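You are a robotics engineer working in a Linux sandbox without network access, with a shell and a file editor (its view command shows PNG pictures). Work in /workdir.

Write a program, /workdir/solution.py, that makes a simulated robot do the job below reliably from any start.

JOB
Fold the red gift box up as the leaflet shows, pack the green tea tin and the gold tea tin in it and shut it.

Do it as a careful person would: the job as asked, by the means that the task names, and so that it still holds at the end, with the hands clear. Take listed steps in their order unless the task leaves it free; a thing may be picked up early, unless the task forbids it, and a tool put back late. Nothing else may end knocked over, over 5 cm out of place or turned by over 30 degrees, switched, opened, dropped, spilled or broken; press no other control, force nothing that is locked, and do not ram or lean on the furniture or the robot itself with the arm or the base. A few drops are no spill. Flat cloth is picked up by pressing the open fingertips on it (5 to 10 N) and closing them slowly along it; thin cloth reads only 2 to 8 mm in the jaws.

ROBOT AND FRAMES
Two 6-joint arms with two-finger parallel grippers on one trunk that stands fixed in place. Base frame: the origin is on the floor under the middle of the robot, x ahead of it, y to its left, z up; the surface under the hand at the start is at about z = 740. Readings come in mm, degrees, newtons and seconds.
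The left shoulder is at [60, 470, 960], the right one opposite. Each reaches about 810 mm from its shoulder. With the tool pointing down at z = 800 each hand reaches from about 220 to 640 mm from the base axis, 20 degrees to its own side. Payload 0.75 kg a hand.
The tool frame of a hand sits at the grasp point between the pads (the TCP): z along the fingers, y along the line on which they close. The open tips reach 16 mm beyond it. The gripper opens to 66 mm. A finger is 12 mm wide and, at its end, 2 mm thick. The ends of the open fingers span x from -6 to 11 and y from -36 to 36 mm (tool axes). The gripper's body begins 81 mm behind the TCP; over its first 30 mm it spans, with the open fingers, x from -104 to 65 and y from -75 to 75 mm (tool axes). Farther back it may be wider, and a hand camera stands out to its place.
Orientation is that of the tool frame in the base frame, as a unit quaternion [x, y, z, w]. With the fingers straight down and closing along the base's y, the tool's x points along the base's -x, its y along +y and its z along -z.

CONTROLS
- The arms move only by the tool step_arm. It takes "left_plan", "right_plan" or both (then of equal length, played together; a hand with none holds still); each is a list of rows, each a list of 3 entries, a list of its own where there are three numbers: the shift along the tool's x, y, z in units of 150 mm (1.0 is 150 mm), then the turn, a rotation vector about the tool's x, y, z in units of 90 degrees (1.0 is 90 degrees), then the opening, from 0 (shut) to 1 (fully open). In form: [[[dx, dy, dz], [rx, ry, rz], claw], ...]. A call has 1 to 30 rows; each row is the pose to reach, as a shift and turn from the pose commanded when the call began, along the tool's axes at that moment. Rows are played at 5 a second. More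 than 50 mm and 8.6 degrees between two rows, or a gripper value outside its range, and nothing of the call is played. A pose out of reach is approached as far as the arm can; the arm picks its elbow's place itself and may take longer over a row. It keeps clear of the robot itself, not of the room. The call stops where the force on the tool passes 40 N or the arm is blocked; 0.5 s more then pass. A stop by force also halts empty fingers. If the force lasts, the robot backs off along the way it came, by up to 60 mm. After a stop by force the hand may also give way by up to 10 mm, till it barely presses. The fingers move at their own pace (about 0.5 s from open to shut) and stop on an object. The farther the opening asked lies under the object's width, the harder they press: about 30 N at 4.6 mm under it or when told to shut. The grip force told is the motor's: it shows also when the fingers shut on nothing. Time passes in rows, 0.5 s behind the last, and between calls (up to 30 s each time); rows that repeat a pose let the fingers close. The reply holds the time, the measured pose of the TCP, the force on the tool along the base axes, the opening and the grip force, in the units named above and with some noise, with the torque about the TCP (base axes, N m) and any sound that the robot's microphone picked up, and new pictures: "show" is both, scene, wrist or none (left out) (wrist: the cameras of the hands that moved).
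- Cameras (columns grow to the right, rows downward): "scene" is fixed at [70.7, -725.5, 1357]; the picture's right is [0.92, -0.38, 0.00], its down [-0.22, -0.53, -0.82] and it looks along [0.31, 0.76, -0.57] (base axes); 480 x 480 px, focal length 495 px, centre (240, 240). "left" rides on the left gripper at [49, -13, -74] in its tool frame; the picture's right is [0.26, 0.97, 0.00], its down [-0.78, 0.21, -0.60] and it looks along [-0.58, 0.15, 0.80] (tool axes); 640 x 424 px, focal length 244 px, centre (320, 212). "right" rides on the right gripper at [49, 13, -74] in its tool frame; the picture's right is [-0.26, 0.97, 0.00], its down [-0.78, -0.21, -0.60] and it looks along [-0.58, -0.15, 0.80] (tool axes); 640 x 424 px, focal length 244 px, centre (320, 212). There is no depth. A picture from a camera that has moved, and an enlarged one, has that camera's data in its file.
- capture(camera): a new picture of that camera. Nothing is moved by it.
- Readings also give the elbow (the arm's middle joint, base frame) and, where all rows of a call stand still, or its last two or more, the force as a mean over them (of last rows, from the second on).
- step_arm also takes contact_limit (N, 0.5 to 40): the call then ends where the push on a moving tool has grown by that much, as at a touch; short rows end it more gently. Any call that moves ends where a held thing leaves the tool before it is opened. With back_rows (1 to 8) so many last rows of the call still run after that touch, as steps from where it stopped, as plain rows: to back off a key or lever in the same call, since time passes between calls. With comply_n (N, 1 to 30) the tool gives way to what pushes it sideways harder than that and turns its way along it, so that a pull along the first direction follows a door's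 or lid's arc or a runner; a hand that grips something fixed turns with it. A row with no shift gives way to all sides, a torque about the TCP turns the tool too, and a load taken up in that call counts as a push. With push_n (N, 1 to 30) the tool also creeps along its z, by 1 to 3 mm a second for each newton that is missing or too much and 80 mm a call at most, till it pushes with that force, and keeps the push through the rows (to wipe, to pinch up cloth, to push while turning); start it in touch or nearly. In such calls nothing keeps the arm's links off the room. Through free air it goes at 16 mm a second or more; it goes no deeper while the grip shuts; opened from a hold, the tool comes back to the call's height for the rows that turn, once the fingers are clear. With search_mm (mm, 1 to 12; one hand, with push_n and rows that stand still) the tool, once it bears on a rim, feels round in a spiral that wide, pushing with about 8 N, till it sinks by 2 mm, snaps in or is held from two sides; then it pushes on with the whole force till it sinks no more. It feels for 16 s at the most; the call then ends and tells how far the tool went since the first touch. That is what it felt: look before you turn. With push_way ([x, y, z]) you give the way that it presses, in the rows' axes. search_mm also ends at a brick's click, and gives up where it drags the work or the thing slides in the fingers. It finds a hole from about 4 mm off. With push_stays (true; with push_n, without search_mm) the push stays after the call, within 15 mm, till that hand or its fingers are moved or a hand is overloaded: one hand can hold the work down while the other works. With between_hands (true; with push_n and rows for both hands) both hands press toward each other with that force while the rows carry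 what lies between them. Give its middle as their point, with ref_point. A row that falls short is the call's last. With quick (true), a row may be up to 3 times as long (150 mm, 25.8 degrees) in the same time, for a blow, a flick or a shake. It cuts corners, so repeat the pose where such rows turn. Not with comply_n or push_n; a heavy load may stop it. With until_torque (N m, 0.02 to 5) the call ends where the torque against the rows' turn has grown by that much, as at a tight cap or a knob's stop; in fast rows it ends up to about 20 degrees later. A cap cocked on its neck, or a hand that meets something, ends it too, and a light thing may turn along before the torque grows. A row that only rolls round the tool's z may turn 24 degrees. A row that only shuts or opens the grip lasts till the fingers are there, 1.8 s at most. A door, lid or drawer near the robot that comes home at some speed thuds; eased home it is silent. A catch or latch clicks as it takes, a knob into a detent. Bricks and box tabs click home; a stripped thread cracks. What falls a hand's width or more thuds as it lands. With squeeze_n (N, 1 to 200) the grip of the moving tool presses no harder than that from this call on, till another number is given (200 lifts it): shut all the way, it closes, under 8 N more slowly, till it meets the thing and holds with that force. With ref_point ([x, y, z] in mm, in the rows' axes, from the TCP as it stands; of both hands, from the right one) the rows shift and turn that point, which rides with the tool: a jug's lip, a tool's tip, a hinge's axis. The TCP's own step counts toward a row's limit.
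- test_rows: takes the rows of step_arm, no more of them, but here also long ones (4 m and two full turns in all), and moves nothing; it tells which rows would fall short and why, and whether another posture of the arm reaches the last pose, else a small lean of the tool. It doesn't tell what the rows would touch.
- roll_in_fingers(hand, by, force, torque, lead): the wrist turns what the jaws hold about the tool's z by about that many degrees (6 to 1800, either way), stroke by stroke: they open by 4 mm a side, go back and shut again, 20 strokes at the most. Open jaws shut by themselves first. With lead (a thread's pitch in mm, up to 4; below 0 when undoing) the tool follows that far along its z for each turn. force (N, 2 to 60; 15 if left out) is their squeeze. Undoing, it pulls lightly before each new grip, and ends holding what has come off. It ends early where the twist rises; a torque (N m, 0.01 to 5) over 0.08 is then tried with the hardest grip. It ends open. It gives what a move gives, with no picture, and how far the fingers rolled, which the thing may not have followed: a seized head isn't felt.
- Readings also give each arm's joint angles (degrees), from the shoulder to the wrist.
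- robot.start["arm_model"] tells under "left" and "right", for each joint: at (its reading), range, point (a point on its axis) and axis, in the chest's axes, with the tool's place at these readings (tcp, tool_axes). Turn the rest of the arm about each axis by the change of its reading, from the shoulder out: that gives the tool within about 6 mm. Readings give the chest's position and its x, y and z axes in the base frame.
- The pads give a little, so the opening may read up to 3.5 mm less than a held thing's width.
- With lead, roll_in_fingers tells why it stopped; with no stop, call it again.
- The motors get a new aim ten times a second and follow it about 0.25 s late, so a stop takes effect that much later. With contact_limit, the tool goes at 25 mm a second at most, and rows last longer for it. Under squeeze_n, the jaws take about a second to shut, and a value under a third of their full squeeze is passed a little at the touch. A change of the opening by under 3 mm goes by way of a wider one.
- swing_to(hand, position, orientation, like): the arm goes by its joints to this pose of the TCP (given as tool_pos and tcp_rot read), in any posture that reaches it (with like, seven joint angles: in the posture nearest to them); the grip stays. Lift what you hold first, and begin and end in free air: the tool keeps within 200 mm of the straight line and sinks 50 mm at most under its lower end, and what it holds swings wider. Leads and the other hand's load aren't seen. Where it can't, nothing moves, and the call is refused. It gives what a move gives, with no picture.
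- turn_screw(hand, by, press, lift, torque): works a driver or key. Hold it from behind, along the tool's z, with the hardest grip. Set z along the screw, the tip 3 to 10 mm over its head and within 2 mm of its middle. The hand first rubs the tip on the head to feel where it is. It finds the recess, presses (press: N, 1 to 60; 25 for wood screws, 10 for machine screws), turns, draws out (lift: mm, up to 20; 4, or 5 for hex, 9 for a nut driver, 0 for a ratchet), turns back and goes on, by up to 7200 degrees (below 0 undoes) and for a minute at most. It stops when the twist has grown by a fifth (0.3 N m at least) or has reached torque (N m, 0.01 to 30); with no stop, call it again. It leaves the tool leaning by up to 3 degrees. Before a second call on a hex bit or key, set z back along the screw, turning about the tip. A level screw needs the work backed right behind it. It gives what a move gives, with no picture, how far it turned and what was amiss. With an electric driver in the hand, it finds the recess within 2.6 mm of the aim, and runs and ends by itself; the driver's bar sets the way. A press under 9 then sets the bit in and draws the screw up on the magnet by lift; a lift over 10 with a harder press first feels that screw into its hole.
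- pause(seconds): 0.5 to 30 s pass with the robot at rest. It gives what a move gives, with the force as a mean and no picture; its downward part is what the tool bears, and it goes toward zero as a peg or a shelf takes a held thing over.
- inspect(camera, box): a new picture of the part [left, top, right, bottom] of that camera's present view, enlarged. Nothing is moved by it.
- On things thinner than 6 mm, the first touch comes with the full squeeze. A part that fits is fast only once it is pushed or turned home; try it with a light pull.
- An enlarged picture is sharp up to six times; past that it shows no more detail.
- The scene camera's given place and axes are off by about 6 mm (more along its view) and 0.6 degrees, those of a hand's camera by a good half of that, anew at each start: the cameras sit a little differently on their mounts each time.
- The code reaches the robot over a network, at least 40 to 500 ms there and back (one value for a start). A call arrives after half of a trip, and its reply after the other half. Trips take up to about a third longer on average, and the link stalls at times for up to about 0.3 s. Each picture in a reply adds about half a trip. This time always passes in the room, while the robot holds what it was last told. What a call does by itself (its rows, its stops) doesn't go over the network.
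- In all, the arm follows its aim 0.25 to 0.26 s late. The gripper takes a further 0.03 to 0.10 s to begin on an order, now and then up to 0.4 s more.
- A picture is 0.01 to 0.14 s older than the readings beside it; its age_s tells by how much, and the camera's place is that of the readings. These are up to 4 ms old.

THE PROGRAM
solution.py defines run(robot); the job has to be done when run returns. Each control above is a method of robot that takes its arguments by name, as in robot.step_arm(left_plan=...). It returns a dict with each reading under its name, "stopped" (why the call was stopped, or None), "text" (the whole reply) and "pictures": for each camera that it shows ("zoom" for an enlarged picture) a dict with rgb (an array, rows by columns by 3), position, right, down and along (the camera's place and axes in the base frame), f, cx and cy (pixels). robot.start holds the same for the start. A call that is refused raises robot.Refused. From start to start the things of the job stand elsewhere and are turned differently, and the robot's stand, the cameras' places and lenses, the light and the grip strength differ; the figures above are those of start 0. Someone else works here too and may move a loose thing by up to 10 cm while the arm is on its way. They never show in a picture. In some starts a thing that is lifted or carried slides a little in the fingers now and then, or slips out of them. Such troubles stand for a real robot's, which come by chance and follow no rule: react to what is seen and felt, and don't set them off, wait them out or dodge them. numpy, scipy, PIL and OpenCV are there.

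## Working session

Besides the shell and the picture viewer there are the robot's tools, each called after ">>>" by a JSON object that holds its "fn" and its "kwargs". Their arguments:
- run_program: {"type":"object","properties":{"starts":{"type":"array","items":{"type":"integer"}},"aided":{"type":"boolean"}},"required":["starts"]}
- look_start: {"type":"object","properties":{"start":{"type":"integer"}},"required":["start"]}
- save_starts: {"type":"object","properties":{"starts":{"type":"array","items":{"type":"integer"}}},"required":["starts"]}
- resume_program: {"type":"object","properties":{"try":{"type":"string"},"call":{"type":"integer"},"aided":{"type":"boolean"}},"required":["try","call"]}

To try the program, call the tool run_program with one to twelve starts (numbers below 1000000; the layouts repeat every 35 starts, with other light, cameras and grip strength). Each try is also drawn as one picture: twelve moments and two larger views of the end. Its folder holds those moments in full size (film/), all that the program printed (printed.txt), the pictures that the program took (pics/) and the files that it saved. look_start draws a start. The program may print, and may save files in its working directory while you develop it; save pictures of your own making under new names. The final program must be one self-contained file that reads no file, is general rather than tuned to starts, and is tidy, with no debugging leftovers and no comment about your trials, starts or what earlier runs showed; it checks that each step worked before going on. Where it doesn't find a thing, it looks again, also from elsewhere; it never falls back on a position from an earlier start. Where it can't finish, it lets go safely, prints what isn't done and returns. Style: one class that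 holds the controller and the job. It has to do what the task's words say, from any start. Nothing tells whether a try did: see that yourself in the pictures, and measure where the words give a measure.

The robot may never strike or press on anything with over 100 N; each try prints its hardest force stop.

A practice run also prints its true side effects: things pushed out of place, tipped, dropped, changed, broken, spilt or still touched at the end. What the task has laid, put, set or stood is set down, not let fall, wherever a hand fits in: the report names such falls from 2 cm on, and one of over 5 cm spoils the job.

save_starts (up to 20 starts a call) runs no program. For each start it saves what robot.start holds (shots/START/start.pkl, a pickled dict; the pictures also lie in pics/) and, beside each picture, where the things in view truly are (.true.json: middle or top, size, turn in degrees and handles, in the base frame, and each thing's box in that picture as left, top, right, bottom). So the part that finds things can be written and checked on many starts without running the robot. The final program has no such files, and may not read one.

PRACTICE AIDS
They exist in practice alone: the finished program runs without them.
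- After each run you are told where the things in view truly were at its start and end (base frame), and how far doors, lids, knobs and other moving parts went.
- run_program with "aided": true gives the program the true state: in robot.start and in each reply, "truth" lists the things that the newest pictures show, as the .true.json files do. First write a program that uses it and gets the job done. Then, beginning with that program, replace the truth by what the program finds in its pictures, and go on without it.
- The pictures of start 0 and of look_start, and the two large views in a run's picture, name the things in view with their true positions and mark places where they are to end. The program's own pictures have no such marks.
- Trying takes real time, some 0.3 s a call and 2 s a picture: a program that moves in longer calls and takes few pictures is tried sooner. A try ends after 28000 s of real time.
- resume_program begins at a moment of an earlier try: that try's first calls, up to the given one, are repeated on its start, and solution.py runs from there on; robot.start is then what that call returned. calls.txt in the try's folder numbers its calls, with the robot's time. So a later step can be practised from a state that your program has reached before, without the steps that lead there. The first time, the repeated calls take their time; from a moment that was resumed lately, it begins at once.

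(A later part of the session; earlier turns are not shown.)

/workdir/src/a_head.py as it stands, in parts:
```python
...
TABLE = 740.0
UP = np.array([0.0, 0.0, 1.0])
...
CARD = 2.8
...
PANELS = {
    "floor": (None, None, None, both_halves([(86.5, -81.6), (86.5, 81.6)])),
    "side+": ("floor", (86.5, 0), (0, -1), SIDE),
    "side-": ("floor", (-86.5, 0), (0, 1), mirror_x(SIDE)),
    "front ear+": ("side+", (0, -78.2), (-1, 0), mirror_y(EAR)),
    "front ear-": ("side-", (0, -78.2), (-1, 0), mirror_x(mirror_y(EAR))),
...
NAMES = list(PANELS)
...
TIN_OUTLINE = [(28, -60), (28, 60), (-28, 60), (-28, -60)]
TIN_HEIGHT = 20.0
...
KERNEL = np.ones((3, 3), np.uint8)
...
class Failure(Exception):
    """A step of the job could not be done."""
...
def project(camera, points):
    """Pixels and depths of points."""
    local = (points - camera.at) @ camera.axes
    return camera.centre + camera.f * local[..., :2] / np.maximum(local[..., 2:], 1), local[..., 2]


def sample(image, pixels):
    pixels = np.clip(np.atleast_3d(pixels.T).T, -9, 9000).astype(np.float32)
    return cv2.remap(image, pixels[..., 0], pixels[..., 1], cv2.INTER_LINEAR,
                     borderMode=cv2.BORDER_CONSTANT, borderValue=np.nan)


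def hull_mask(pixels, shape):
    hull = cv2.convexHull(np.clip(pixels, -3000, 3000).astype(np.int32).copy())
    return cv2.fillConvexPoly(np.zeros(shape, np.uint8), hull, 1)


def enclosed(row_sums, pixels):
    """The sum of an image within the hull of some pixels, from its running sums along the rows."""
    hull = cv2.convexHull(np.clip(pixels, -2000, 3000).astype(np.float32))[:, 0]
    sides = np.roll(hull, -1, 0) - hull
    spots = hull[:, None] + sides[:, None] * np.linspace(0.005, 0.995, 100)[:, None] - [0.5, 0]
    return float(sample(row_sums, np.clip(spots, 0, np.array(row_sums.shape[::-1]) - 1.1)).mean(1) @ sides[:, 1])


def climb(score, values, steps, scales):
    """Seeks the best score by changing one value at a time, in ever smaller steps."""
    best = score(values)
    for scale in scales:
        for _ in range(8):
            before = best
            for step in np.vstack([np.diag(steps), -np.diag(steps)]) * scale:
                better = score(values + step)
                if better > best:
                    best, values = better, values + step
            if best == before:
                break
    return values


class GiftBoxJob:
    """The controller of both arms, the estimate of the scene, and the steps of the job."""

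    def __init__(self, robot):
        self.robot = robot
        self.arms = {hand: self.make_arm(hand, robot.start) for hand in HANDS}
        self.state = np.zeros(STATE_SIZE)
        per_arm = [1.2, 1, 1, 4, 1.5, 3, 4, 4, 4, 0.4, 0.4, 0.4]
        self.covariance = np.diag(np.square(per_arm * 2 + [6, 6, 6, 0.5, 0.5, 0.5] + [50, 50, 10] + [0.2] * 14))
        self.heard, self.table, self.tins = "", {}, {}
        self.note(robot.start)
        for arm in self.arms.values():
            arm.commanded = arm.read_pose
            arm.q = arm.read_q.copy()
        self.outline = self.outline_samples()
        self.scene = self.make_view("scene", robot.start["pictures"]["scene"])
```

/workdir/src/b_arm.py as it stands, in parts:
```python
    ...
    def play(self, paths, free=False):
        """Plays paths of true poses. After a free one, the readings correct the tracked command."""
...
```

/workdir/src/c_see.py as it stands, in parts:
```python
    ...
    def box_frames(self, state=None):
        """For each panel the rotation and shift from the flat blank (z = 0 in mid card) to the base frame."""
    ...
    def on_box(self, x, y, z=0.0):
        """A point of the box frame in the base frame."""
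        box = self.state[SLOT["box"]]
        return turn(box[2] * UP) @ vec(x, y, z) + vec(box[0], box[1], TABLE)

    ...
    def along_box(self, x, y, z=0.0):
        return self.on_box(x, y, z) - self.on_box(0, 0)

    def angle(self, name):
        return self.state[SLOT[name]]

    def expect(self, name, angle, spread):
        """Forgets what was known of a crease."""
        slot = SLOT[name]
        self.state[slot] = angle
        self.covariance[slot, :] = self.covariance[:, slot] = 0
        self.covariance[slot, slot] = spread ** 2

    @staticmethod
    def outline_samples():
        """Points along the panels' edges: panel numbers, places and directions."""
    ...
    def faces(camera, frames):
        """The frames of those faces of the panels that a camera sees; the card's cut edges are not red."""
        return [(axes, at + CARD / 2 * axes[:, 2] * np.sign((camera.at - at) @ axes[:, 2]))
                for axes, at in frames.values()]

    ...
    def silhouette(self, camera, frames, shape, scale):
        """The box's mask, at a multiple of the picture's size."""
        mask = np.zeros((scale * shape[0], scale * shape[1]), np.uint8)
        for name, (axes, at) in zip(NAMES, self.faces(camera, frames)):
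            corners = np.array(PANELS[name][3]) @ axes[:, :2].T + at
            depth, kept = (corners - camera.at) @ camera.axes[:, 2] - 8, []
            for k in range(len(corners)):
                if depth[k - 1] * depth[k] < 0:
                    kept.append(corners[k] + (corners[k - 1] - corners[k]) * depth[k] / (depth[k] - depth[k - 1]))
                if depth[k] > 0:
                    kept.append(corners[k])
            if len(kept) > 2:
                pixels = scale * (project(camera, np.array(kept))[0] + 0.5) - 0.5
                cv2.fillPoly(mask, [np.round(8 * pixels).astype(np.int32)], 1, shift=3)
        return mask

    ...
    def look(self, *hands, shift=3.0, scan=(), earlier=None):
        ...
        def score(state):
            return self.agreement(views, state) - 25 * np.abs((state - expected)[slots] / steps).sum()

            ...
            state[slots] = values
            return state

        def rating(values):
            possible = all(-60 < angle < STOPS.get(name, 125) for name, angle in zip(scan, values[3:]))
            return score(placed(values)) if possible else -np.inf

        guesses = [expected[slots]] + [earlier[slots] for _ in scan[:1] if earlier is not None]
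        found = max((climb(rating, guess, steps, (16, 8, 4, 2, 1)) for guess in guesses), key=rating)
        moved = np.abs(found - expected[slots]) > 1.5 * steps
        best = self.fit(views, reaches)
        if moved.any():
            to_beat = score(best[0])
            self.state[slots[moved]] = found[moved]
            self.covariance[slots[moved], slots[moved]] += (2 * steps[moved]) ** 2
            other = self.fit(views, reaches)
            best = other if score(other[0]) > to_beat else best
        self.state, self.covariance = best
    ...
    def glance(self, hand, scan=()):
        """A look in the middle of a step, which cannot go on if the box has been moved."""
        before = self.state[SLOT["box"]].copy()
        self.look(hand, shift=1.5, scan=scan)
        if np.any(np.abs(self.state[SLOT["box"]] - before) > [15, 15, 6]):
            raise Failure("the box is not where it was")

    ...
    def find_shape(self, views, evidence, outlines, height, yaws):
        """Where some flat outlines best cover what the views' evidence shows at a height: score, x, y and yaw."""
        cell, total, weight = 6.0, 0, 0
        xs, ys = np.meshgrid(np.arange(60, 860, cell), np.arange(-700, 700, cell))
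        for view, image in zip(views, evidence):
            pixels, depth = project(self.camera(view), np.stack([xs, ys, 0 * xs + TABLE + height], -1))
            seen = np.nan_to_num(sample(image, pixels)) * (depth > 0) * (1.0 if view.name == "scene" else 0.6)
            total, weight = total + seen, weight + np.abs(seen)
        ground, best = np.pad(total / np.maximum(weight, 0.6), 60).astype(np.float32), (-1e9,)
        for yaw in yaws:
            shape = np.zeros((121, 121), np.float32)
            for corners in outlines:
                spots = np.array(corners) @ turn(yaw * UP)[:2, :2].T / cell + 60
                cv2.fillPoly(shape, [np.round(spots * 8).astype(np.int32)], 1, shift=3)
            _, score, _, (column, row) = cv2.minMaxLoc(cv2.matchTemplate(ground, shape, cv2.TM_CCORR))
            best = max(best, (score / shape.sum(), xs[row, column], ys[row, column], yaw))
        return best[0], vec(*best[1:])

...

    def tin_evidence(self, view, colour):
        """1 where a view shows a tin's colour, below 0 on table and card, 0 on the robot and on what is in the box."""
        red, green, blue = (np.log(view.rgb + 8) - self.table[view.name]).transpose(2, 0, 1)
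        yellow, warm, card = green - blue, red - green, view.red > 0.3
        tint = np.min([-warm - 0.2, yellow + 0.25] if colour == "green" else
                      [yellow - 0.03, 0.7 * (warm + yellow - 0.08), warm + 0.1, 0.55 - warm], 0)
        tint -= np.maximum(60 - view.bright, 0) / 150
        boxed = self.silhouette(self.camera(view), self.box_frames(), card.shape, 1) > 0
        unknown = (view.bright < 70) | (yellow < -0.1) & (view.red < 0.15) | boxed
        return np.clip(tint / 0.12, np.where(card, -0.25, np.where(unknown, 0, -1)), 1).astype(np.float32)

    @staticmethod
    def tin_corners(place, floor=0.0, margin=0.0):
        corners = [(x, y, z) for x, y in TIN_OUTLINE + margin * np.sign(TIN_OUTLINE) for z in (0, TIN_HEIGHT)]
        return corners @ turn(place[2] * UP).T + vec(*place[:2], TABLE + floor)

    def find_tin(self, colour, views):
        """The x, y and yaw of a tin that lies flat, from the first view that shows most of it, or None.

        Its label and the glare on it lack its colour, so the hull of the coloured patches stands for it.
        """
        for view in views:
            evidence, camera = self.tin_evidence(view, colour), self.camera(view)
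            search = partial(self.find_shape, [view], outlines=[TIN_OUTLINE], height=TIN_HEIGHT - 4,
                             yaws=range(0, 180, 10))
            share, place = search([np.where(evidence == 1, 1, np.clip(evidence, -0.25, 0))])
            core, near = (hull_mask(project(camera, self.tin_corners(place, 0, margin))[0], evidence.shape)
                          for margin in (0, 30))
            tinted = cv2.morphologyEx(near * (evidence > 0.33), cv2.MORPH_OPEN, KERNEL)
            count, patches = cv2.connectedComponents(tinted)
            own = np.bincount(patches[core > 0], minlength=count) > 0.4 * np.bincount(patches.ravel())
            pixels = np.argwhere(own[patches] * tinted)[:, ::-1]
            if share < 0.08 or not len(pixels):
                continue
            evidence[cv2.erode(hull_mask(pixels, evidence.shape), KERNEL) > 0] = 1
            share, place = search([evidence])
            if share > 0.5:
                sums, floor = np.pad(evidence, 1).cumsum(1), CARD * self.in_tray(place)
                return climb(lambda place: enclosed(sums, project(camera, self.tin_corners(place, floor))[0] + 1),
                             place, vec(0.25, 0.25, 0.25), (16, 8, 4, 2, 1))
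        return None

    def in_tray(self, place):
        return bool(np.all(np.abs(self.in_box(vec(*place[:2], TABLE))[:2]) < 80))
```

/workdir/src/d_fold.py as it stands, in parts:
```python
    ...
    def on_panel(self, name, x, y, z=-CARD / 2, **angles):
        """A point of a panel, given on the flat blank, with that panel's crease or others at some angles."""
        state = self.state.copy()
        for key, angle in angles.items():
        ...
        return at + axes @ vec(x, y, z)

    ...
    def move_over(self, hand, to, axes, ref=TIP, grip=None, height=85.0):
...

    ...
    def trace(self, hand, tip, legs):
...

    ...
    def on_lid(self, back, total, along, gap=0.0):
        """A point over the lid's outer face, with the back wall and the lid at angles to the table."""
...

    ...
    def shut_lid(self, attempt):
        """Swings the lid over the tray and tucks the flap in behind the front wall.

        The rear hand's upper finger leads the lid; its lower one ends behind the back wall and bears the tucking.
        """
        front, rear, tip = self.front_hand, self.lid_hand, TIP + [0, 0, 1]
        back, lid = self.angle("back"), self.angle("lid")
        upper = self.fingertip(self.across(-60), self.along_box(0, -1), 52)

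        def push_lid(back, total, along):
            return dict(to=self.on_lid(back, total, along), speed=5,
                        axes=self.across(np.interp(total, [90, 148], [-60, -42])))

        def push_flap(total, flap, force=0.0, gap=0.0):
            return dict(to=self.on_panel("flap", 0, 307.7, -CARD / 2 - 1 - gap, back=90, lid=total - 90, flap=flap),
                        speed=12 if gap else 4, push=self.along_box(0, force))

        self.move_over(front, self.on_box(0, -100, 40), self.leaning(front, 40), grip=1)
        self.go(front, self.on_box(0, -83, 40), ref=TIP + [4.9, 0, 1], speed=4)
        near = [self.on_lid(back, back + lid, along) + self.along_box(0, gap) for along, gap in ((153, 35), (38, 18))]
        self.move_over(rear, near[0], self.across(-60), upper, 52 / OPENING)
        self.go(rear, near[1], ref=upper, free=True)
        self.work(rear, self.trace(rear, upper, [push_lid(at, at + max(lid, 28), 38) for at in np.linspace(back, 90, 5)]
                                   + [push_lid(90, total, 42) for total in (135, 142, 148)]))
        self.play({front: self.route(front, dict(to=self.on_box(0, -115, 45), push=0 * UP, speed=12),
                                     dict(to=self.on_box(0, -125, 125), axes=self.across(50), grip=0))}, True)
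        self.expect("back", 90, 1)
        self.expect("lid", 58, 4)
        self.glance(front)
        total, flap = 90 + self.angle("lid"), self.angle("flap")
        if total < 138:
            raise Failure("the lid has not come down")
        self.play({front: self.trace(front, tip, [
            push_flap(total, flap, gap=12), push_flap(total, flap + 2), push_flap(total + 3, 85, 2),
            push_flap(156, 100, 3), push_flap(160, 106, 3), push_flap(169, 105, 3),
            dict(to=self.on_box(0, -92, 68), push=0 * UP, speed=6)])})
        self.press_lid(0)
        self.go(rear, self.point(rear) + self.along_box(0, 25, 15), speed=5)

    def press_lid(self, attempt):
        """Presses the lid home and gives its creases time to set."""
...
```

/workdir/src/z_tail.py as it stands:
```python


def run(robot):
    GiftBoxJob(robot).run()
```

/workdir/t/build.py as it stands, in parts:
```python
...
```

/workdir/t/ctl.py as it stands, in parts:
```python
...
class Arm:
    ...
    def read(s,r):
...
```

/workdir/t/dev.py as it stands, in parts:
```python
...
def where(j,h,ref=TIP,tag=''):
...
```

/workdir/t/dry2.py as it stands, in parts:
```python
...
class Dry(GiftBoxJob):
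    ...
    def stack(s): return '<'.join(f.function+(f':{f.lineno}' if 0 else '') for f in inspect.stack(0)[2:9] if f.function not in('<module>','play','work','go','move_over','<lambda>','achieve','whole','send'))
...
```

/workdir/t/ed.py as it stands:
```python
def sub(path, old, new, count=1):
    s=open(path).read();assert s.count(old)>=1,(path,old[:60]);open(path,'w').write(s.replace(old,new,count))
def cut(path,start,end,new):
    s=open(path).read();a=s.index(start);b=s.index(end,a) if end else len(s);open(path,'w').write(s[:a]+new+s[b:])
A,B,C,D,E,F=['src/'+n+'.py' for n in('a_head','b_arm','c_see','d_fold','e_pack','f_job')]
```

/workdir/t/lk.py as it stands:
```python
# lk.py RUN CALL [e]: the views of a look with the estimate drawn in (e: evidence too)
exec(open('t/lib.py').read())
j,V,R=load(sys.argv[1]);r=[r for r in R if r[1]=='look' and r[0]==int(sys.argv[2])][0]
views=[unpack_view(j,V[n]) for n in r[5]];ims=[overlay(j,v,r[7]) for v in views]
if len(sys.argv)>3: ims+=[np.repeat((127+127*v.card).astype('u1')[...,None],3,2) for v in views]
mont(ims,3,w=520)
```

```bash
cd /workdir; cat > t/e1.py <<'EOF'
exec(open('t/ed.py').read())
sub(C,"for name, (axes, at) in zip(NAMES, self.faces(camera, frames)):","for name, (axes, at) in zip(frames, self.faces(camera, frames)):")
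sub(C,'''            pixels, depth = project(self.camera(view), np.stack([xs, ys, 0 * xs + TABLE + height], -1))
            seen = np.nan_to_num(sample(image, pixels)) * (depth > 0) * (1.0 if view.name == "scene" else 0.6)
''','''            camera = self.camera(view)
            pixels, depth = project(camera, np.stack([xs, ys, 0 * xs + TABLE + height], -1))
            steep = (depth > 0) & (np.hypot(xs - camera.at[0], ys - camera.at[1]) < 2.8 * (camera.at[2] - TABLE))
            seen = np.nan_to_num(sample(image, pixels)) * steep * (1.0 if view.name == "scene" else 0.6)
''')
cut(C,"    def tin_evidence","    @staticmethod\n    def tin_corners",'''    def tin_evidence(self, view, colour):
        """1 where a view shows a tin's colour, below 0 on table and card, 0 on the robot and on what is in the box."""
        red, green, blue = (np.log(view.rgb + 8) - self.table[view.name]).transpose(2, 0, 1)
        yellow, warm, card = green - blue, red - green, view.red > 0.3
        tint = np.min([-warm - 0.2, yellow + 0.25] if colour == "green" else
                      [yellow - 0.03, 0.7 * (warm + yellow - 0.08), warm + 0.1, 0.55 - warm], 0)
        frames = self.box_frames()
        boxed, printed = (self.silhouette(self.camera(view), part, card.shape, 1) > 0
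                          for part in (frames, {"lid": frames["lid"]}))
        tint -= np.maximum(60 - view.bright, 0) / 150 + printed
        unknown = (view.bright < 70) | (yellow < -0.1) & (view.red < 0.15) | boxed
        return np.clip(tint / 0.12, np.where(card, -0.25, np.where(unknown, 0, -1)), 1).astype(np.float32)

''')
cut(C,"    def find_tin","    def in_tray",'''    def find_tin(self, colour, views):
        """The x, y and yaw of a tin that lies flat, from the first view that shows most of it, or None.

        Its label and the glare on it lack its colour, so the hull of the coloured patches stands for it.
        """
        for view in views:
            evidence, camera = self.tin_evidence(view, colour), self.camera(view)
            search = partial(self.find_shape, [view], outlines=[TIN_OUTLINE], height=TIN_HEIGHT - 4,
                             yaws=range(0, 180, 10))
            for _ in range(3):
                share, place = search([np.where(evidence == 1, 1, np.clip(evidence, -0.25, 0))])
                core, near = (hull_mask(project(camera, self.tin_corners(place, 0, margin))[0], evidence.shape)
                              for margin in (0, 30))
                tinted = cv2.morphologyEx(near * (evidence > 0.33), cv2.MORPH_OPEN, KERNEL)
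                count, patches = cv2.connectedComponents(tinted)
                own = np.bincount(patches[core > 0], minlength=count) > 0.4 * np.bincount(patches.ravel())
                pixels = np.argwhere(own[patches] * tinted)[:, ::-1]
                if share < 0.08 or not len(pixels):
                    break
                evidence[cv2.erode(hull_mask(pixels, evidence.shape), KERNEL) > 0] = 1
                share, place = search([evidence])
                if share > 0.5:
                    sums, floor = np.pad(evidence, 1).cumsum(1), CARD * self.in_tray(place)
                    return climb(lambda place: enclosed(sums, project(camera, self.tin_corners(place, floor))[0] + 1),
                                 place, np.eye(3) / 4)
                evidence[near > 0] = 0
        return None

''')
cut(A,"def climb","class GiftBoxJob",'''def climb(score, values, steps):
    """Seeks the best score by taking multiples of one step at a time, ever smaller ones."""
    best = score(values)
    for scale in (16, 8, 4, 2, 1):
        for _ in range(8):
            before = best
            for step in np.vstack([steps, -steps]) * scale:
                better = score(values + step)
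                if better > best:
                    best, values = better, values + step
            if best == before:
                break
    return values


''')
sub(C,'''        found = max((climb(rating, guess, steps, (16, 8, 4, 2, 1)) for guess in guesses), key=rating)
''','''        ways = np.diag(steps)
        opposed = [ways[k + 3] - ways[k + 4] for k, name in enumerate(scan[1:]) if PANELS[name][0] == scan[k]]
        found = max((climb(rating, guess, np.vstack([ways, *opposed])) for guess in guesses), key=rating)
''')
cut(D,"        def push_flap","        self.move_over(front, self.on_box(0, -100, 40)",'''        def push_flap(total, flap, force, gap):
            return dict(to=self.on_panel("flap", 0, 307.7, -CARD / 2 - 1 - gap, back=90, lid=total - 90, flap=flap),
                        rows=5, push=self.along_box(0, force))

''')
cut(D,'''        self.expect("back", 90, 1)''',"        self.press_lid(0)",'''        for name, angle, spread in (("back", 90, 1), ("lid", 56, 4), ("flap", 61, 6)):
            self.expect(name, angle, spread)
        self.glance(front)
        total, flap = 90 + self.angle("lid"), self.angle("flap")
        if total < 138:
            raise Failure("the lid has not come down")
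        keys = [(total, flap, 0, 12), (total, flap + 2, 0, 0), (total + 3, 85, 2, 0),
                (156, 101, 3, 0), (160, 107, 3, 0), (169, 105, 3, 0)]
        totals = [key[0] + 148 - total - k / 2 for k, key in enumerate(keys)]
        self.play({front: self.trace(front, tip, [push_flap(*key) for key in keys]
                                     + [dict(to=self.on_box(0, -92, 68), push=0 * UP, speed=6)]),
                   rear: self.trace(rear, upper, [
                       dict(to=self.on_lid(90, at, 35.6 / -np.cos(np.radians(at))), rows=5) for at in totals])})
''')
sub(D,"The rear hand's upper finger leads the lid; its lower one ends behind the back wall and bears the tucking.","The rear hand's upper finger leads the lid; its lower one comes behind the back wall and bears the tucking.")
EOF
python3 t/e1.py; grep -n "climb" src/*.py t/lo.py t/lk.py | cut -c1-100; cat t/lo.py
```

```text
src/a_head.py:156:def climb(score, values, steps):
src/c_see.py:233:        found = max((climb(rating, guess, np.vstack([ways, *opposed])) for guess in
src/c_see.py:389:                    return climb(lambda place: enclosed(sums, project(camera, self.
# lo.py RUN.. : replays the logged looks with the present code and lists the misses
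exec(open('t/lib.py').read())
for run in sys.argv[1:]:
    j,V,R=load(run);n=0
    for r in R:
        if r[1]!='look': continue
        views=[unpack_view(j,V[k]) for k in r[5]];q=list(views)
        j.take=lambda h:q.pop(0);j.take_close=lambda P:q.pop(0)
        j.state,j.covariance=r[2][0].copy(),r[2][1].copy();j.look(*r[3],**r[4]);n+=1
        b,a,T=truth_of({'truth':r[6]})
        e={SHORT[k]:(round(j.angle(k)-v),round(r[7][SLOT[k]]-v)) for k,v in a.items() if max(abs(j.angle(k)-v),abs(r[7][SLOT[k]]-v))>5}
        d=j.state[SLOT['box']]-r[7][SLOT['box']]
        if e or abs(d).max()>1.5: print(run,r[0],d,e)
    print(run,n,'looks')
```

```bash
cd /workdir; python3 t/tset.py | tail -c 10; (python3 t/lo.py 063_start15 063_start24 062_start0 > t/o1.txt 2>&1 &  python3 t/tt.py old > t/o2.txt 2>&1; wait); cat t/o1.txt t/o2.txt | cut -c1-400
```

```text
8 24; 884
063_start15 140 [0. 0. 0.] {'inner': (7, 7), 'top': (-8, -8)}
063_start15 314 [0.1 0.1 0.1] {'lid': (-2, -52), 'flap': (3, 26)}
063_start15 322 [0. 0. 0.] {'be-': (5, 5), 'flap': (26, 26)}
063_start15 39 looks
063_start24 135 [0. 0. 0.] {'inner': (13, 13), 'top': (-12, -12)}
063_start24 299 [0. 0. 0.] {'be+': (6, 6)}
063_start24 310 [-0.1 -0.1 -0.2] {'flap': (-33, 24)}
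063_start24 318 [0. 0. 0.] {'flap': (23, 23), 'be+': (8, 8)}
063_start24 38 looks
062_start0 131 [0. 0. 0.] {'inner': (7, 7), 'top': (-7, -7)}
062_start0 439 [0. 0. 0.] {'back': (5, 5)}
062_start0 447 [-0. -0. -0.] {'inner': (6, 6)}
062_start0 488 [0. 0. 0.] {'inner': (6, 6)}
062_start0 504 [0. 0. 0.] {'be+': (6, 6)}
062_start0 515 [-0.   0.8 -0.2] {'flap': (2, 7)}
062_start0 523 [0. 0. 0.] {'flap': (7, 7), 'be+': (6, 6)}
062_start0 541 [-0. -0. -0.] {'w+': (-37, -37)}
062_start0 46 looks
old n 604 rms [4.6 4.  0.8] 
 miss 0 [] 
 bad 2 ['053_start4:227:green[  0. -32.  -2.]', '062_start0:402:gold[23. -3. -2.]'] 
 false 0 []
```

```bash
cd /workdir; python3 t/q.py 24 9 32 | cut -c1-170; python3 t/build.py all
```

```text
24 y 40 [220.   0.   5.] ok room 9  pan 15 rail pick_tin<clear_ti || ok room 8  q5 19 pan 2 rail close_in<draw_tin<pick_ti
9 y 0 [ 0.  0. 25.] ok room 19 pan 86  || ok room 7  q5 17 pan 47 
32 y 0 [20. 20. 42.] ok room 16 pan 85  || ok room 10 q5 15 pan 36 stalk pick_tin<pack_tin<pack
```

>>> {"fn": "run_program", "kwargs": {"starts": [12,15,24,14,17,18,19,23,26,28,29,30], "aided": true}}

```text
start 12: the program ran to its end; ended at 800 s after 289 calls; force stops 0; side effects: none; picture: runs/064_start12/film.png
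truly, at the start (base frame, mm): red gift box middle [450.0, 48.0, 741.0], turned -175.0 degrees; green tea tin middle [485.0, 372.0, 750.0], turned -142.0 degrees; red gift box inside top [450.0, 46.0, 743.0], turned -175.0 degrees; gold tea tin middle [613.0, -256.0, 750.0], turned -20.0 degrees; red gift box right front ear middle [329.0, 146.0, 741.0], turned to -0.0 degrees (shut 90.0, open 0.0); red gift box wall top middle [439.0, 186.0, 741.0], turned to -0.0 degrees (shut 90.0, open 0.0); red gift box inner wall middle [437.0, 215.0, 741.0], turned to -0.0 degrees (shut 90.0, open 0.0); red gift box front wall middle [442.0, 156.0, 741.0], turned to -0.0 degrees (shut 90.0, open 0.0); green ticket middle [415.0, -660.0, 766.0], turned -90.0 degrees; front sign middle [335.0, -625.0, 764.0], turned -90.0 degrees; orange ticket middle [415.0, -590.0, 766.0], turned -90.0 degrees; red gift box right side middle [337.0, 39.0, 741.0], turned to -0.0 degrees (shut 90.0, open 0.0); pink ticket middle [495.0, -660.0, 766.0], turned -90.0 degrees; dotted back panel middle [470.0, -520.0, 812.0], turned 0.0 degrees; purple ticket middle [495.0, -590.0, 766.0], turned -90.0 degrees; red gift box left front ear middle [554.0, 164.0, 741.0], turned to -0.0 degrees (shut 90.0, open 0.0)
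truly, at the end (base frame, mm): red gift box middle [406.0, 3.0, 741.0], turned 179.0 degrees; red gift box wall top middle [408.0, 81.0, 795.0], turned to 82.1 degrees (shut 90.0, open 0.0); red gift box front wall middle [408.0, 84.0, 768.0], turned to 89.5 degrees (shut 90.0, open 0.0); red gift box inner wall middle [408.0, 77.0, 769.0], turned to 97.0 degrees (shut 90.0, open 0.0); red gift box lid flap middle [408.0, 73.0, 766.0], turned to 85.1 degrees (shut 90.0, open 0.0); red gift box lid middle [406.0, -4.0, 791.0], turned to 94.7 degrees (shut 90.0, open 0.0); red gift box right lid wing middle [327.0, 0.0, 771.0], turned to 97.8 degrees (shut 90.0, open 0.0); red gift box right side middle [319.0, 5.0, 768.0], turned to 89.7 degrees (shut 90.0, open 0.0); red gift box left lid wing middle [485.0, -4.0, 771.0], turned to 99.0 degrees (shut 90.0, open 0.0); red gift box left side middle [492.0, 1.0, 768.0], turned to 90.8 degrees (shut 90.0, open 0.0); dotted back panel middle [470.0, -520.0, 812.0], turned 0.0 degrees; red gift box back wall middle [404.0, -80.0, 768.0], turned to 87.8 degrees (shut 90.0, open 0.0); red gift box right back ear middle [347.0, -75.0, 768.0], turned to 89.5 degrees (shut 90.0, open 0.0); orange ticket middle [415.0, -590.0, 766.0], turned -90.0 degrees; gift box leaflet middle [734.0, 125.0, 873.0], turned -95.0 degrees; purple ticket middle [495.0, -590.0, 766.0], turned -90.0 degrees
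truly, parts that move: red gift box right front ear turns from 90 (shut) to 0 (open) degrees: -0 at the start, -53.5 to 160.4 on the way, 89.6 at the end; red gift box wall top turns from 90 (shut) to 0 (open) degrees: -0 at the start, -0 to 97.7 on the way, 82.1 at the end; red gift box inner wall turns from 90 (shut) to 0 (open) degrees: -0 at the start, -0 to 99.6 on the way, 97 at the end; red gift box front wall turns from 90 (shut) to 0 (open) degrees: -0 at the start, -0.1 to 90.5 on the way, 89.5 at the end; red gift box right side turns from 90 (shut) to 0 (open) degrees: -0 at the start, -0 to 154.2 on the way, 89.7 at the end; red gift box left front ear turns from 90 (shut) to 0 (open) degrees: -0 at the start, -53.1 to 161.7 on the way, 89.6 at the end; red gift box right lid wing turns from 90 (shut) to 0 (open) degrees: 0 at the start, 0 to 172 on the way, 97.8 at the end; red gift box right back ear turns from 90 (shut) to 0 (open) degrees: 0 at the start, -56.9 to 163.2 on the way, 89.5 at the end
The box is folded, packed and shut.

start 15: the program ran to its end; ended at 532 s after 174 calls; force stops 3, the hardest at 46 N; side effects: none; picture: runs/064_start15/film.png
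truly, at the start (base frame, mm): red gift box middle [380.0, 175.0, 741.0], turned -179.0 degrees; green tea tin middle [327.0, 466.0, 750.0], turned -126.0 degrees; red gift box inside top [380.0, 173.0, 743.0], turned -179.0 degrees; gold tea tin middle [426.0, -259.0, 750.0], turned 144.0 degrees; red gift box inner wall middle [377.0, 343.0, 741.0], turned to -0.0 degrees (shut 90.0, open 0.0); red gift box wall top middle [378.0, 313.0, 741.0], turned to -0.0 degrees (shut 90.0, open 0.0); red gift box right lid wing middle [280.0, -41.0, 741.0], turned to 0.0 degrees (shut 90.0, open 0.0); red gift box front wall middle [378.0, 283.0, 741.0], turned to -0.0 degrees (shut 90.0, open 0.0); red gift box right back ear middle [268.0, 66.0, 741.0], turned to 0.0 degrees (shut 90.0, open 0.0); red gift box lid middle [383.0, -36.0, 741.0], turned to 0.0 degrees (shut 90.0, open 0.0); red gift box back wall middle [381.0, 67.0, 741.0], turned to -0.0 degrees (shut 90.0, open 0.0); red gift box right front ear middle [265.0, 281.0, 741.0], turned to -0.0 degrees (shut 90.0, open 0.0); red gift box left front ear middle [491.0, 284.0, 741.0], turned to -0.0 degrees (shut 90.0, open 0.0); red gift box lid flap middle [384.0, -135.0, 741.0], turned to 0.0 degrees (shut 90.0, open 0.0); red gift box right side middle [266.0, 173.0, 741.0], turned to -0.0 degrees (shut 90.0, open 0.0); red gift box left lid wing middle [485.0, -38.0, 741.0], turned to 0.0 degrees (shut 90.0, open 0.0)
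truly, at the end (base frame, mm): red gift box middle [406.0, 11.0, 742.0], turned 179.0 degrees; green tea tin middle [327.0, 466.0, 750.0], turned -126.0 degrees; red gift box inside top [406.0, 9.0, 743.0], turned 179.0 degrees; gold tea tin middle [545.0, -278.0, 750.0], turned 143.0 degrees; red gift box inner wall middle [408.0, 112.0, 810.0], turned to 20.2 degrees (shut 90.0, open 0.0); red gift box wall top middle [408.0, 127.0, 785.0], turned to 53.1 degrees (shut 90.0, open 0.0); dotted back panel middle [420.0, -420.0, 812.0], turned 0.0 degrees; red gift box front wall middle [408.0, 110.0, 762.0], turned to 48.9 degrees (shut 90.0, open 0.0); red gift box lid flap middle [399.0, -299.0, 742.0], turned to 0.1 degrees (shut 90.0, open 0.0); red gift box right front ear middle [351.0, 89.0, 768.0], turned to 92.4 degrees (shut 90.0, open 0.0); red gift box left front ear middle [464.0, 87.0, 768.0], turned to 92.1 degrees (shut 90.0, open 0.0); red gift box lid middle [401.0, -200.0, 741.0], turned to 0.0 degrees (shut 90.0, open 0.0); red gift box left lid wing middle [504.0, -206.0, 742.0], turned to 0.1 degrees (shut 90.0, open 0.0); red gift box right lid wing middle [299.0, -201.0, 742.0], turned to 0.1 degrees (shut 90.0, open 0.0); red gift box right side middle [320.0, 13.0, 768.0], turned to 90.9 degrees (shut 90.0, open 0.0); red gift box left side middle [492.0, 9.0, 768.0], turned to 90.9 degrees (shut 90.0, open 0.0)
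truly, parts that move: red gift box inner wall turns from 90 (shut) to 0 (open) degrees: -0 at the start, -0 to 39.3 on the way, 20.2 at the end; red gift box wall top turns from 90 (shut) to 0 (open) degrees: -0 at the start, -0 to 97 on the way, 53.1 at the end; red gift box right lid wing turns from 90 (shut) to 0 (open) degrees: 0 at the start, 0 to 0.2 on the way, 0.1 at the end; red gift box front wall turns from 90 (shut) to 0 (open) degrees: -0 at the start, -0 to 88.3 on the way, 48.9 at the end; red gift box right back ear turns from 90 (shut) to 0 (open) degrees: 0 at the start, -59.9 to 160.6 on the way, 91.4 at the end; red gift box lid turns from 90 (shut) to 0 (open) degrees: 0 at the start, -0.2 to 0.1 on the way, 0 at the end; red gift box back wall turns from 90 (shut) to 0 (open) degrees: -0 at the start, -0 to 0.2 on the way, 0 at the end; red gift box right front ear turns from 90 (shut) to 0 (open) degrees: -0 at the start, -55.3 to 162 on the way, 92.4 at the end
Could not roll the front wall at this try: a move was stopped.
Could not roll the front wall at this try: a move was stopped.
Could not roll the front wall at this try: a move was stopped.
Could not roll the front wall at this try: a move was stopped.
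Giving up: could not roll the front wall. Not done: fold the tray, fold the lid, pack the tins, shut the box.

start 24: the program ran to its end; ended at 835 s after 310 calls; force stops 0; side effects: none; picture: runs/064_start24/film.png
truly, at the start (base frame, mm): red gift box middle [512.0, 201.0, 741.0], turned 178.0 degrees; green tea tin middle [434.0, 468.0, 750.0], turned 15.0 degrees; gold tea tin middle [358.0, -303.0, 750.0], turned 85.0 degrees; red gift box right front ear middle [402.0, 312.0, 741.0], turned to -0.0 degrees (shut 90.0, open 0.0); red gift box right side middle [398.0, 204.0, 741.0], turned to -0.0 degrees (shut 90.0, open 0.0); red gift box right lid wing middle [402.0, -10.0, 741.0], turned to 0.0 degrees (shut 90.0, open 0.0); red gift box right back ear middle [395.0, 97.0, 741.0], turned to 0.0 degrees (shut 90.0, open 0.0); red gift box wall top middle [516.0, 339.0, 741.0], turned to -0.0 degrees (shut 90.0, open 0.0); red gift box front wall middle [515.0, 309.0, 741.0], turned to -0.0 degrees (shut 90.0, open 0.0); red gift box inner wall middle [517.0, 368.0, 741.0], turned to -0.0 degrees (shut 90.0, open 0.0); red gift box lid middle [505.0, -10.0, 741.0], turned to 0.0 degrees (shut 90.0, open 0.0); red gift box lid flap middle [502.0, -109.0, 741.0], turned to 0.0 degrees (shut 90.0, open 0.0); red gift box back wall middle [508.0, 93.0, 741.0], turned to -0.0 degrees (shut 90.0, open 0.0); red gift box left front ear middle [628.0, 305.0, 741.0], turned to -0.0 degrees (shut 90.0, open 0.0); red gift box left side middle [625.0, 197.0, 741.0], turned to -0.0 degrees (shut 90.0, open 0.0); red gift box left lid wing middle [607.0, -17.0, 741.0], turned to 0.0 degrees (shut 90.0, open 0.0)
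truly, at the end (base frame, mm): red gift box wall top middle [406.0, 78.0, 795.0], turned to 78.9 degrees (shut 90.0, open 0.0); red gift box front wall middle [406.0, 81.0, 768.0], turned to 89.6 degrees (shut 90.0, open 0.0); dotted back panel middle [470.0, -420.0, 812.0], turned 0.0 degrees; red gift box inner wall middle [406.0, 74.0, 770.0], turned to 100.2 degrees (shut 90.0, open 0.0); red gift box lid flap middle [406.0, 70.0, 766.0], turned to 85.1 degrees (shut 90.0, open 0.0); red gift box lid middle [406.0, -8.0, 791.0], turned to 94.7 degrees (shut 90.0, open 0.0); red gift box right lid wing middle [326.0, -5.0, 771.0], turned to 97.6 degrees (shut 90.0, open 0.0); red gift box left lid wing middle [485.0, -5.0, 771.0], turned to 99.0 degrees (shut 90.0, open 0.0); red gift box right side middle [319.0, 0.0, 768.0], turned to 89.7 degrees (shut 90.0, open 0.0); red gift box left side middle [492.0, -1.0, 768.0], turned to 90.7 degrees (shut 90.0, open 0.0); red gift box back wall middle [405.0, -83.0, 768.0], turned to 87.8 degrees (shut 90.0, open 0.0); front sign middle [335.0, -525.0, 764.0], turned -90.0 degrees; upright middle [605.0, -495.0, 829.0], turned -90.0 degrees; upright middle [605.0, -555.0, 829.0], turned -90.0 degrees; gift box leaflet middle [755.0, 17.0, 873.0], turned -93.0 degrees
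truly, parts that move: red gift box right front ear turns from 90 (shut) to 0 (open) degrees: -0 at the start, -54 to 161.8 on the way, 89.6 at the end; red gift box right side turns from 90 (shut) to 0 (open) degrees: -0 at the start, -0 to 154.8 on the way, 89.7 at the end; red gift box right lid wing turns from 90 (shut) to 0 (open) degrees: 0 at the start, 0 to 172 on the way, 97.6 at the end; red gift box right back ear turns from 90 (shut) to 0 (open) degrees: 0 at the start, -58.8 to 162.5 on the way, 89.5 at the end; red gift box wall top turns from 90 (shut) to 0 (open) degrees: -0 at the start, -0 to 97.3 on the way, 78.9 at the end; red gift box front wall turns from 90 (shut) to 0 (open) degrees: -0 at the start, -0 to 90.5 on the way, 89.6 at the end; red gift box inner wall turns from 90 (shut) to 0 (open) degrees: -0 at the start, -0 to 101.3 on the way, 100.2 at the end; red gift box lid turns from 90 (shut) to 0 (open) degrees: 0 at the start, -0.2 to 94.7 on the way, 94.7 at the end
The box is folded, packed and shut.

start 14: the program ran to its end; ended at 902 s after 297 calls; force stops 0; side effects: none; picture: runs/064_start14/film.png
truly, at the start (base frame, mm): red gift box middle [382.0, 48.0, 741.0], turned -168.0 degrees; green tea tin middle [331.0, 370.0, 750.0], turned -144.0 degrees; red gift box inside top [383.0, 46.0, 743.0], turned -168.0 degrees; gold tea tin middle [450.0, -376.0, 750.0], turned 7.0 degrees; red gift box wall top middle [354.0, 183.0, 741.0], turned to -0.0 degrees (shut 90.0, open 0.0); red gift box front wall middle [360.0, 154.0, 741.0], turned to -0.0 degrees (shut 90.0, open 0.0); red gift box inner wall middle [348.0, 212.0, 741.0], turned to -0.0 degrees (shut 90.0, open 0.0); red gift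 box lid middle [426.0, -159.0, 741.0], turned to 0.0 degrees (shut 90.0, open 0.0); red gift box right lid wing middle [326.0, -184.0, 741.0], turned to 0.0 degrees (shut 90.0, open 0.0); red gift box left front ear middle [471.0, 176.0, 741.0], turned to -0.0 degrees (shut 90.0, open 0.0); red gift box lid flap middle [446.0, -255.0, 741.0], turned to 0.0 degrees (shut 90.0, open 0.0); red gift box right front ear middle [250.0, 129.0, 741.0], turned to -0.0 degrees (shut 90.0, open 0.0); red gift box back wall middle [405.0, -58.0, 741.0], turned to -0.0 degrees (shut 90.0, open 0.0); red gift box right back ear middle [294.0, -81.0, 741.0], turned to 0.0 degrees (shut 90.0, open 0.0); red gift box left side middle [493.0, 71.0, 741.0], turned to -0.0 degrees (shut 90.0, open 0.0); red gift box left lid wing middle [527.0, -141.0, 741.0], turned to 0.0 degrees (shut 90.0, open 0.0)
truly, at the end (base frame, mm): red gift box middle [401.0, 2.0, 741.0], turned 179.0 degrees; red gift box wall top middle [402.0, 80.0, 795.0], turned to 81.4 degrees (shut 90.0, open 0.0); red gift box front wall middle [402.0, 83.0, 768.0], turned to 89.5 degrees (shut 90.0, open 0.0); red gift box inner wall middle [402.0, 76.0, 769.0], turned to 97.7 degrees (shut 90.0, open 0.0); red gift box lid flap middle [402.0, 72.0, 766.0], turned to 85.1 degrees (shut 90.0, open 0.0); red gift box lid middle [401.0, -5.0, 791.0], turned to 94.7 degrees (shut 90.0, open 0.0); red gift box right lid wing middle [322.0, -2.0, 771.0], turned to 99.0 degrees (shut 90.0, open 0.0); red gift box right side middle [314.0, 3.0, 768.0], turned to 89.7 degrees (shut 90.0, open 0.0); red gift box left lid wing middle [479.0, -4.0, 771.0], turned to 99.9 degrees (shut 90.0, open 0.0); red gift box left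 side middle [487.0, 0.0, 768.0], turned to 90.8 degrees (shut 90.0, open 0.0); dotted back panel middle [420.0, -520.0, 812.0], turned 0.0 degrees; red gift box back wall middle [399.0, -81.0, 768.0], turned to 87.8 degrees (shut 90.0, open 0.0); gift box leaflet middle [689.0, -69.0, 873.0], turned -86.0 degrees; front sign middle [285.0, -625.0, 764.0], turned -90.0 degrees; upright middle [555.0, -655.0, 829.0], turned -90.0 degrees
truly, parts that move: red gift box wall top turns from 90 (shut) to 0 (open) degrees: -0 at the start, -0 to 97.7 on the way, 81.4 at the end; red gift box front wall turns from 90 (shut) to 0 (open) degrees: -0 at the start, -0.1 to 90.5 on the way, 89.5 at the end; red gift box inner wall turns from 90 (shut) to 0 (open) degrees: -0 at the start, -0 to 99.2 on the way, 97.7 at the end; red gift box lid turns from 90 (shut) to 0 (open) degrees: 0 at the start, -0.3 to 94.7 on the way, 94.7 at the end; red gift box right lid wing turns from 90 (shut) to 0 (open) degrees: 0 at the start, 0 to 172 on the way, 99 at the end; red gift box left front ear turns from 90 (shut) to 0 (open) degrees: -0 at the start, -52.3 to 161.5 on the way, 89.6 at the end; red gift box lid flap turns from 90 (shut) to 0 (open) degrees: 0 at the start, 0 to 119.4 on the way, 85.1 at the end; red gift box right front ear turns from 90 (shut) to 0 (open) degrees: -0 at the start, -53.6 to 159.6 on the way, 89.6 at the end
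The box is folded, packed and shut.

start 17: the program ran to its end; ended at 854 s after 278 calls; force stops 0; side effects: none; picture: runs/064_start17/film.png
truly, at the start (base frame, mm): red gift box middle [421.0, 61.0, 741.0], turned -176.0 degrees; green tea tin middle [358.0, 330.0, 750.0], turned 93.0 degrees; red gift box inside top [421.0, 60.0, 743.0], turned -176.0 degrees; gold tea tin middle [437.0, -423.0, 750.0], turned -29.0 degrees; red gift box right lid wing middle [333.0, -160.0, 741.0], turned to 0.0 degrees (shut 90.0, open 0.0); red gift box lid middle [435.0, -150.0, 741.0], turned to 0.0 degrees (shut 90.0, open 0.0); red gift box right front ear middle [301.0, 161.0, 741.0], turned to -0.0 degrees (shut 90.0, open 0.0); red gift box lid flap middle [442.0, -248.0, 741.0], turned to 0.0 degrees (shut 90.0, open 0.0); red gift box right side middle [308.0, 54.0, 741.0], turned to -0.0 degrees (shut 90.0, open 0.0); red gift box front wall middle [414.0, 169.0, 741.0], turned to -0.0 degrees (shut 90.0, open 0.0); red gift box wall top middle [412.0, 199.0, 741.0], turned to -0.0 degrees (shut 90.0, open 0.0); red gift box right back ear middle [315.0, -54.0, 741.0], turned to 0.0 degrees (shut 90.0, open 0.0); red gift box back wall middle [428.0, -47.0, 741.0], turned to -0.0 degrees (shut 90.0, open 0.0); red gift box inner wall middle [410.0, 229.0, 741.0], turned to -0.0 degrees (shut 90.0, open 0.0); red gift box left lid wing middle [537.0, -146.0, 741.0], turned to 0.0 degrees (shut 90.0, open 0.0); red gift box left front ear middle [527.0, 176.0, 741.0], turned to -0.0 degrees (shut 90.0, open 0.0)
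truly, at the end (base frame, mm): red gift box middle [417.0, -1.0, 741.0], turned 178.0 degrees; green tea tin middle [460.0, 2.0, 753.0], turned -1.0 degrees; red gift box inside top [417.0, -2.0, 743.0], turned 178.0 degrees; gold tea tin middle [386.0, -8.0, 753.0], turned -3.0 degrees; red gift box left side middle [504.0, -4.0, 768.0], turned to 88.6 degrees (shut 90.0, open 0.0); red gift box wall top middle [420.0, 78.0, 795.0], turned to 81.1 degrees (shut 90.0, open 0.0); red gift box inner wall middle [420.0, 74.0, 769.0], turned to 98.1 degrees (shut 90.0, open 0.0); red gift box lid flap middle [410.0, -190.0, 925.0], turned to 60.7 degrees (shut 90.0, open 0.0); red gift box left back ear middle [472.0, -80.0, 769.0], turned to 92.2 degrees (shut 90.0, open 0.0); red gift box front wall middle [420.0, 81.0, 768.0], turned to 89.5 degrees (shut 90.0, open 0.0); red gift box back wall middle [413.0, -104.0, 758.0], turned to 37.2 degrees (shut 90.0, open 0.0); red gift box right side middle [331.0, 2.0, 768.0], turned to 89.7 degrees (shut 90.0, open 0.0); red gift box right back ear middle [357.0, -75.0, 768.0], turned to 93.1 degrees (shut 90.0, open 0.0); red gift box left lid wing middle [490.0, -150.0, 853.0], turned to 100.3 degrees (shut 90.0, open 0.0); red gift box lid middle [411.0, -163.0, 840.0], turned to 22.9 degrees (shut 90.0, open 0.0); red gift box right lid wing middle [333.0, -144.0, 853.0], turned to 99.8 degrees (shut 90.0, open 0.0)
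truly, parts that move: red gift box right lid wing turns from 90 (shut) to 0 (open) degrees: 0 at the start, 0 to 172 on the way, 99.8 at the end; red gift box lid turns from 90 (shut) to 0 (open) degrees: 0 at the start, -0.3 to 50.4 on the way, 22.9 at the end; red gift box right front ear turns from 90 (shut) to 0 (open) degrees: -0 at the start, -54.9 to 162.3 on the way, 89.6 at the end; red gift box lid flap turns from 90 (shut) to 0 (open) degrees: 0 at the start, 0 to 119.1 on the way, 60.7 at the end; red gift box right side turns from 90 (shut) to 0 (open) degrees: -0 at the start, -0 to 155.2 on the way, 89.7 at the end; red gift box front wall turns from 90 (shut) to 0 (open) degrees: -0 at the start, -0 to 90.5 on the way, 89.5 at the end; red gift box wall top turns from 90 (shut) to 0 (open) degrees: -0 at the start, -0 to 97.6 on the way, 81.1 at the end; red gift box right back ear turns from 90 (shut) to 0 (open) degrees: 0 at the start, -60.1 to 163.2 on the way, 93.1 at the end
Could not pack the green tin at this try: a finger has landed on the green tin.
Giving up: the left arm does not reach. Not done: pack the tins, shut the box.

start 18: the program ran to its end; ended at 787 s after 291 calls; force stops 0; side effects: none; picture: runs/064_start18/film.png
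truly, at the start (base frame, mm): red gift box middle [392.0, 44.0, 741.0], turned 156.0 degrees; green tea tin middle [445.0, 325.0, 750.0], turned 108.0 degrees; red gift box inside top [391.0, 43.0, 743.0], turned 156.0 degrees; gold tea tin middle [561.0, -391.0, 750.0], turned 103.0 degrees; red gift box right front ear middle [333.0, 189.0, 741.0], turned to -0.0 degrees (shut 90.0, open 0.0); red gift box wall top middle [448.0, 170.0, 741.0], turned to -0.0 degrees (shut 90.0, open 0.0); red gift box front wall middle [436.0, 143.0, 741.0], turned to -0.0 degrees (shut 90.0, open 0.0); red gift box inner wall middle [461.0, 197.0, 741.0], turned to -0.0 degrees (shut 90.0, open 0.0); red gift box right side middle [289.0, 91.0, 741.0], turned to -0.0 degrees (shut 90.0, open 0.0); red gift box left front ear middle [539.0, 96.0, 741.0], turned to -0.0 degrees (shut 90.0, open 0.0); red gift box lid middle [305.0, -149.0, 741.0], turned to -0.0 degrees (shut 90.0, open 0.0); red gift box right lid wing middle [210.0, -110.0, 741.0], turned to 0.0 degrees (shut 90.0, open 0.0); red gift box back wall middle [347.0, -55.0, 741.0], turned to -0.0 degrees (shut 90.0, open 0.0); red gift box right back ear middle [245.0, -8.0, 741.0], turned to 0.0 degrees (shut 90.0, open 0.0); red gift box left side middle [495.0, -2.0, 741.0], turned to -0.0 degrees (shut 90.0, open 0.0); red gift box lid flap middle [265.0, -238.0, 741.0], turned to 0.0 degrees (shut 90.0, open 0.0)
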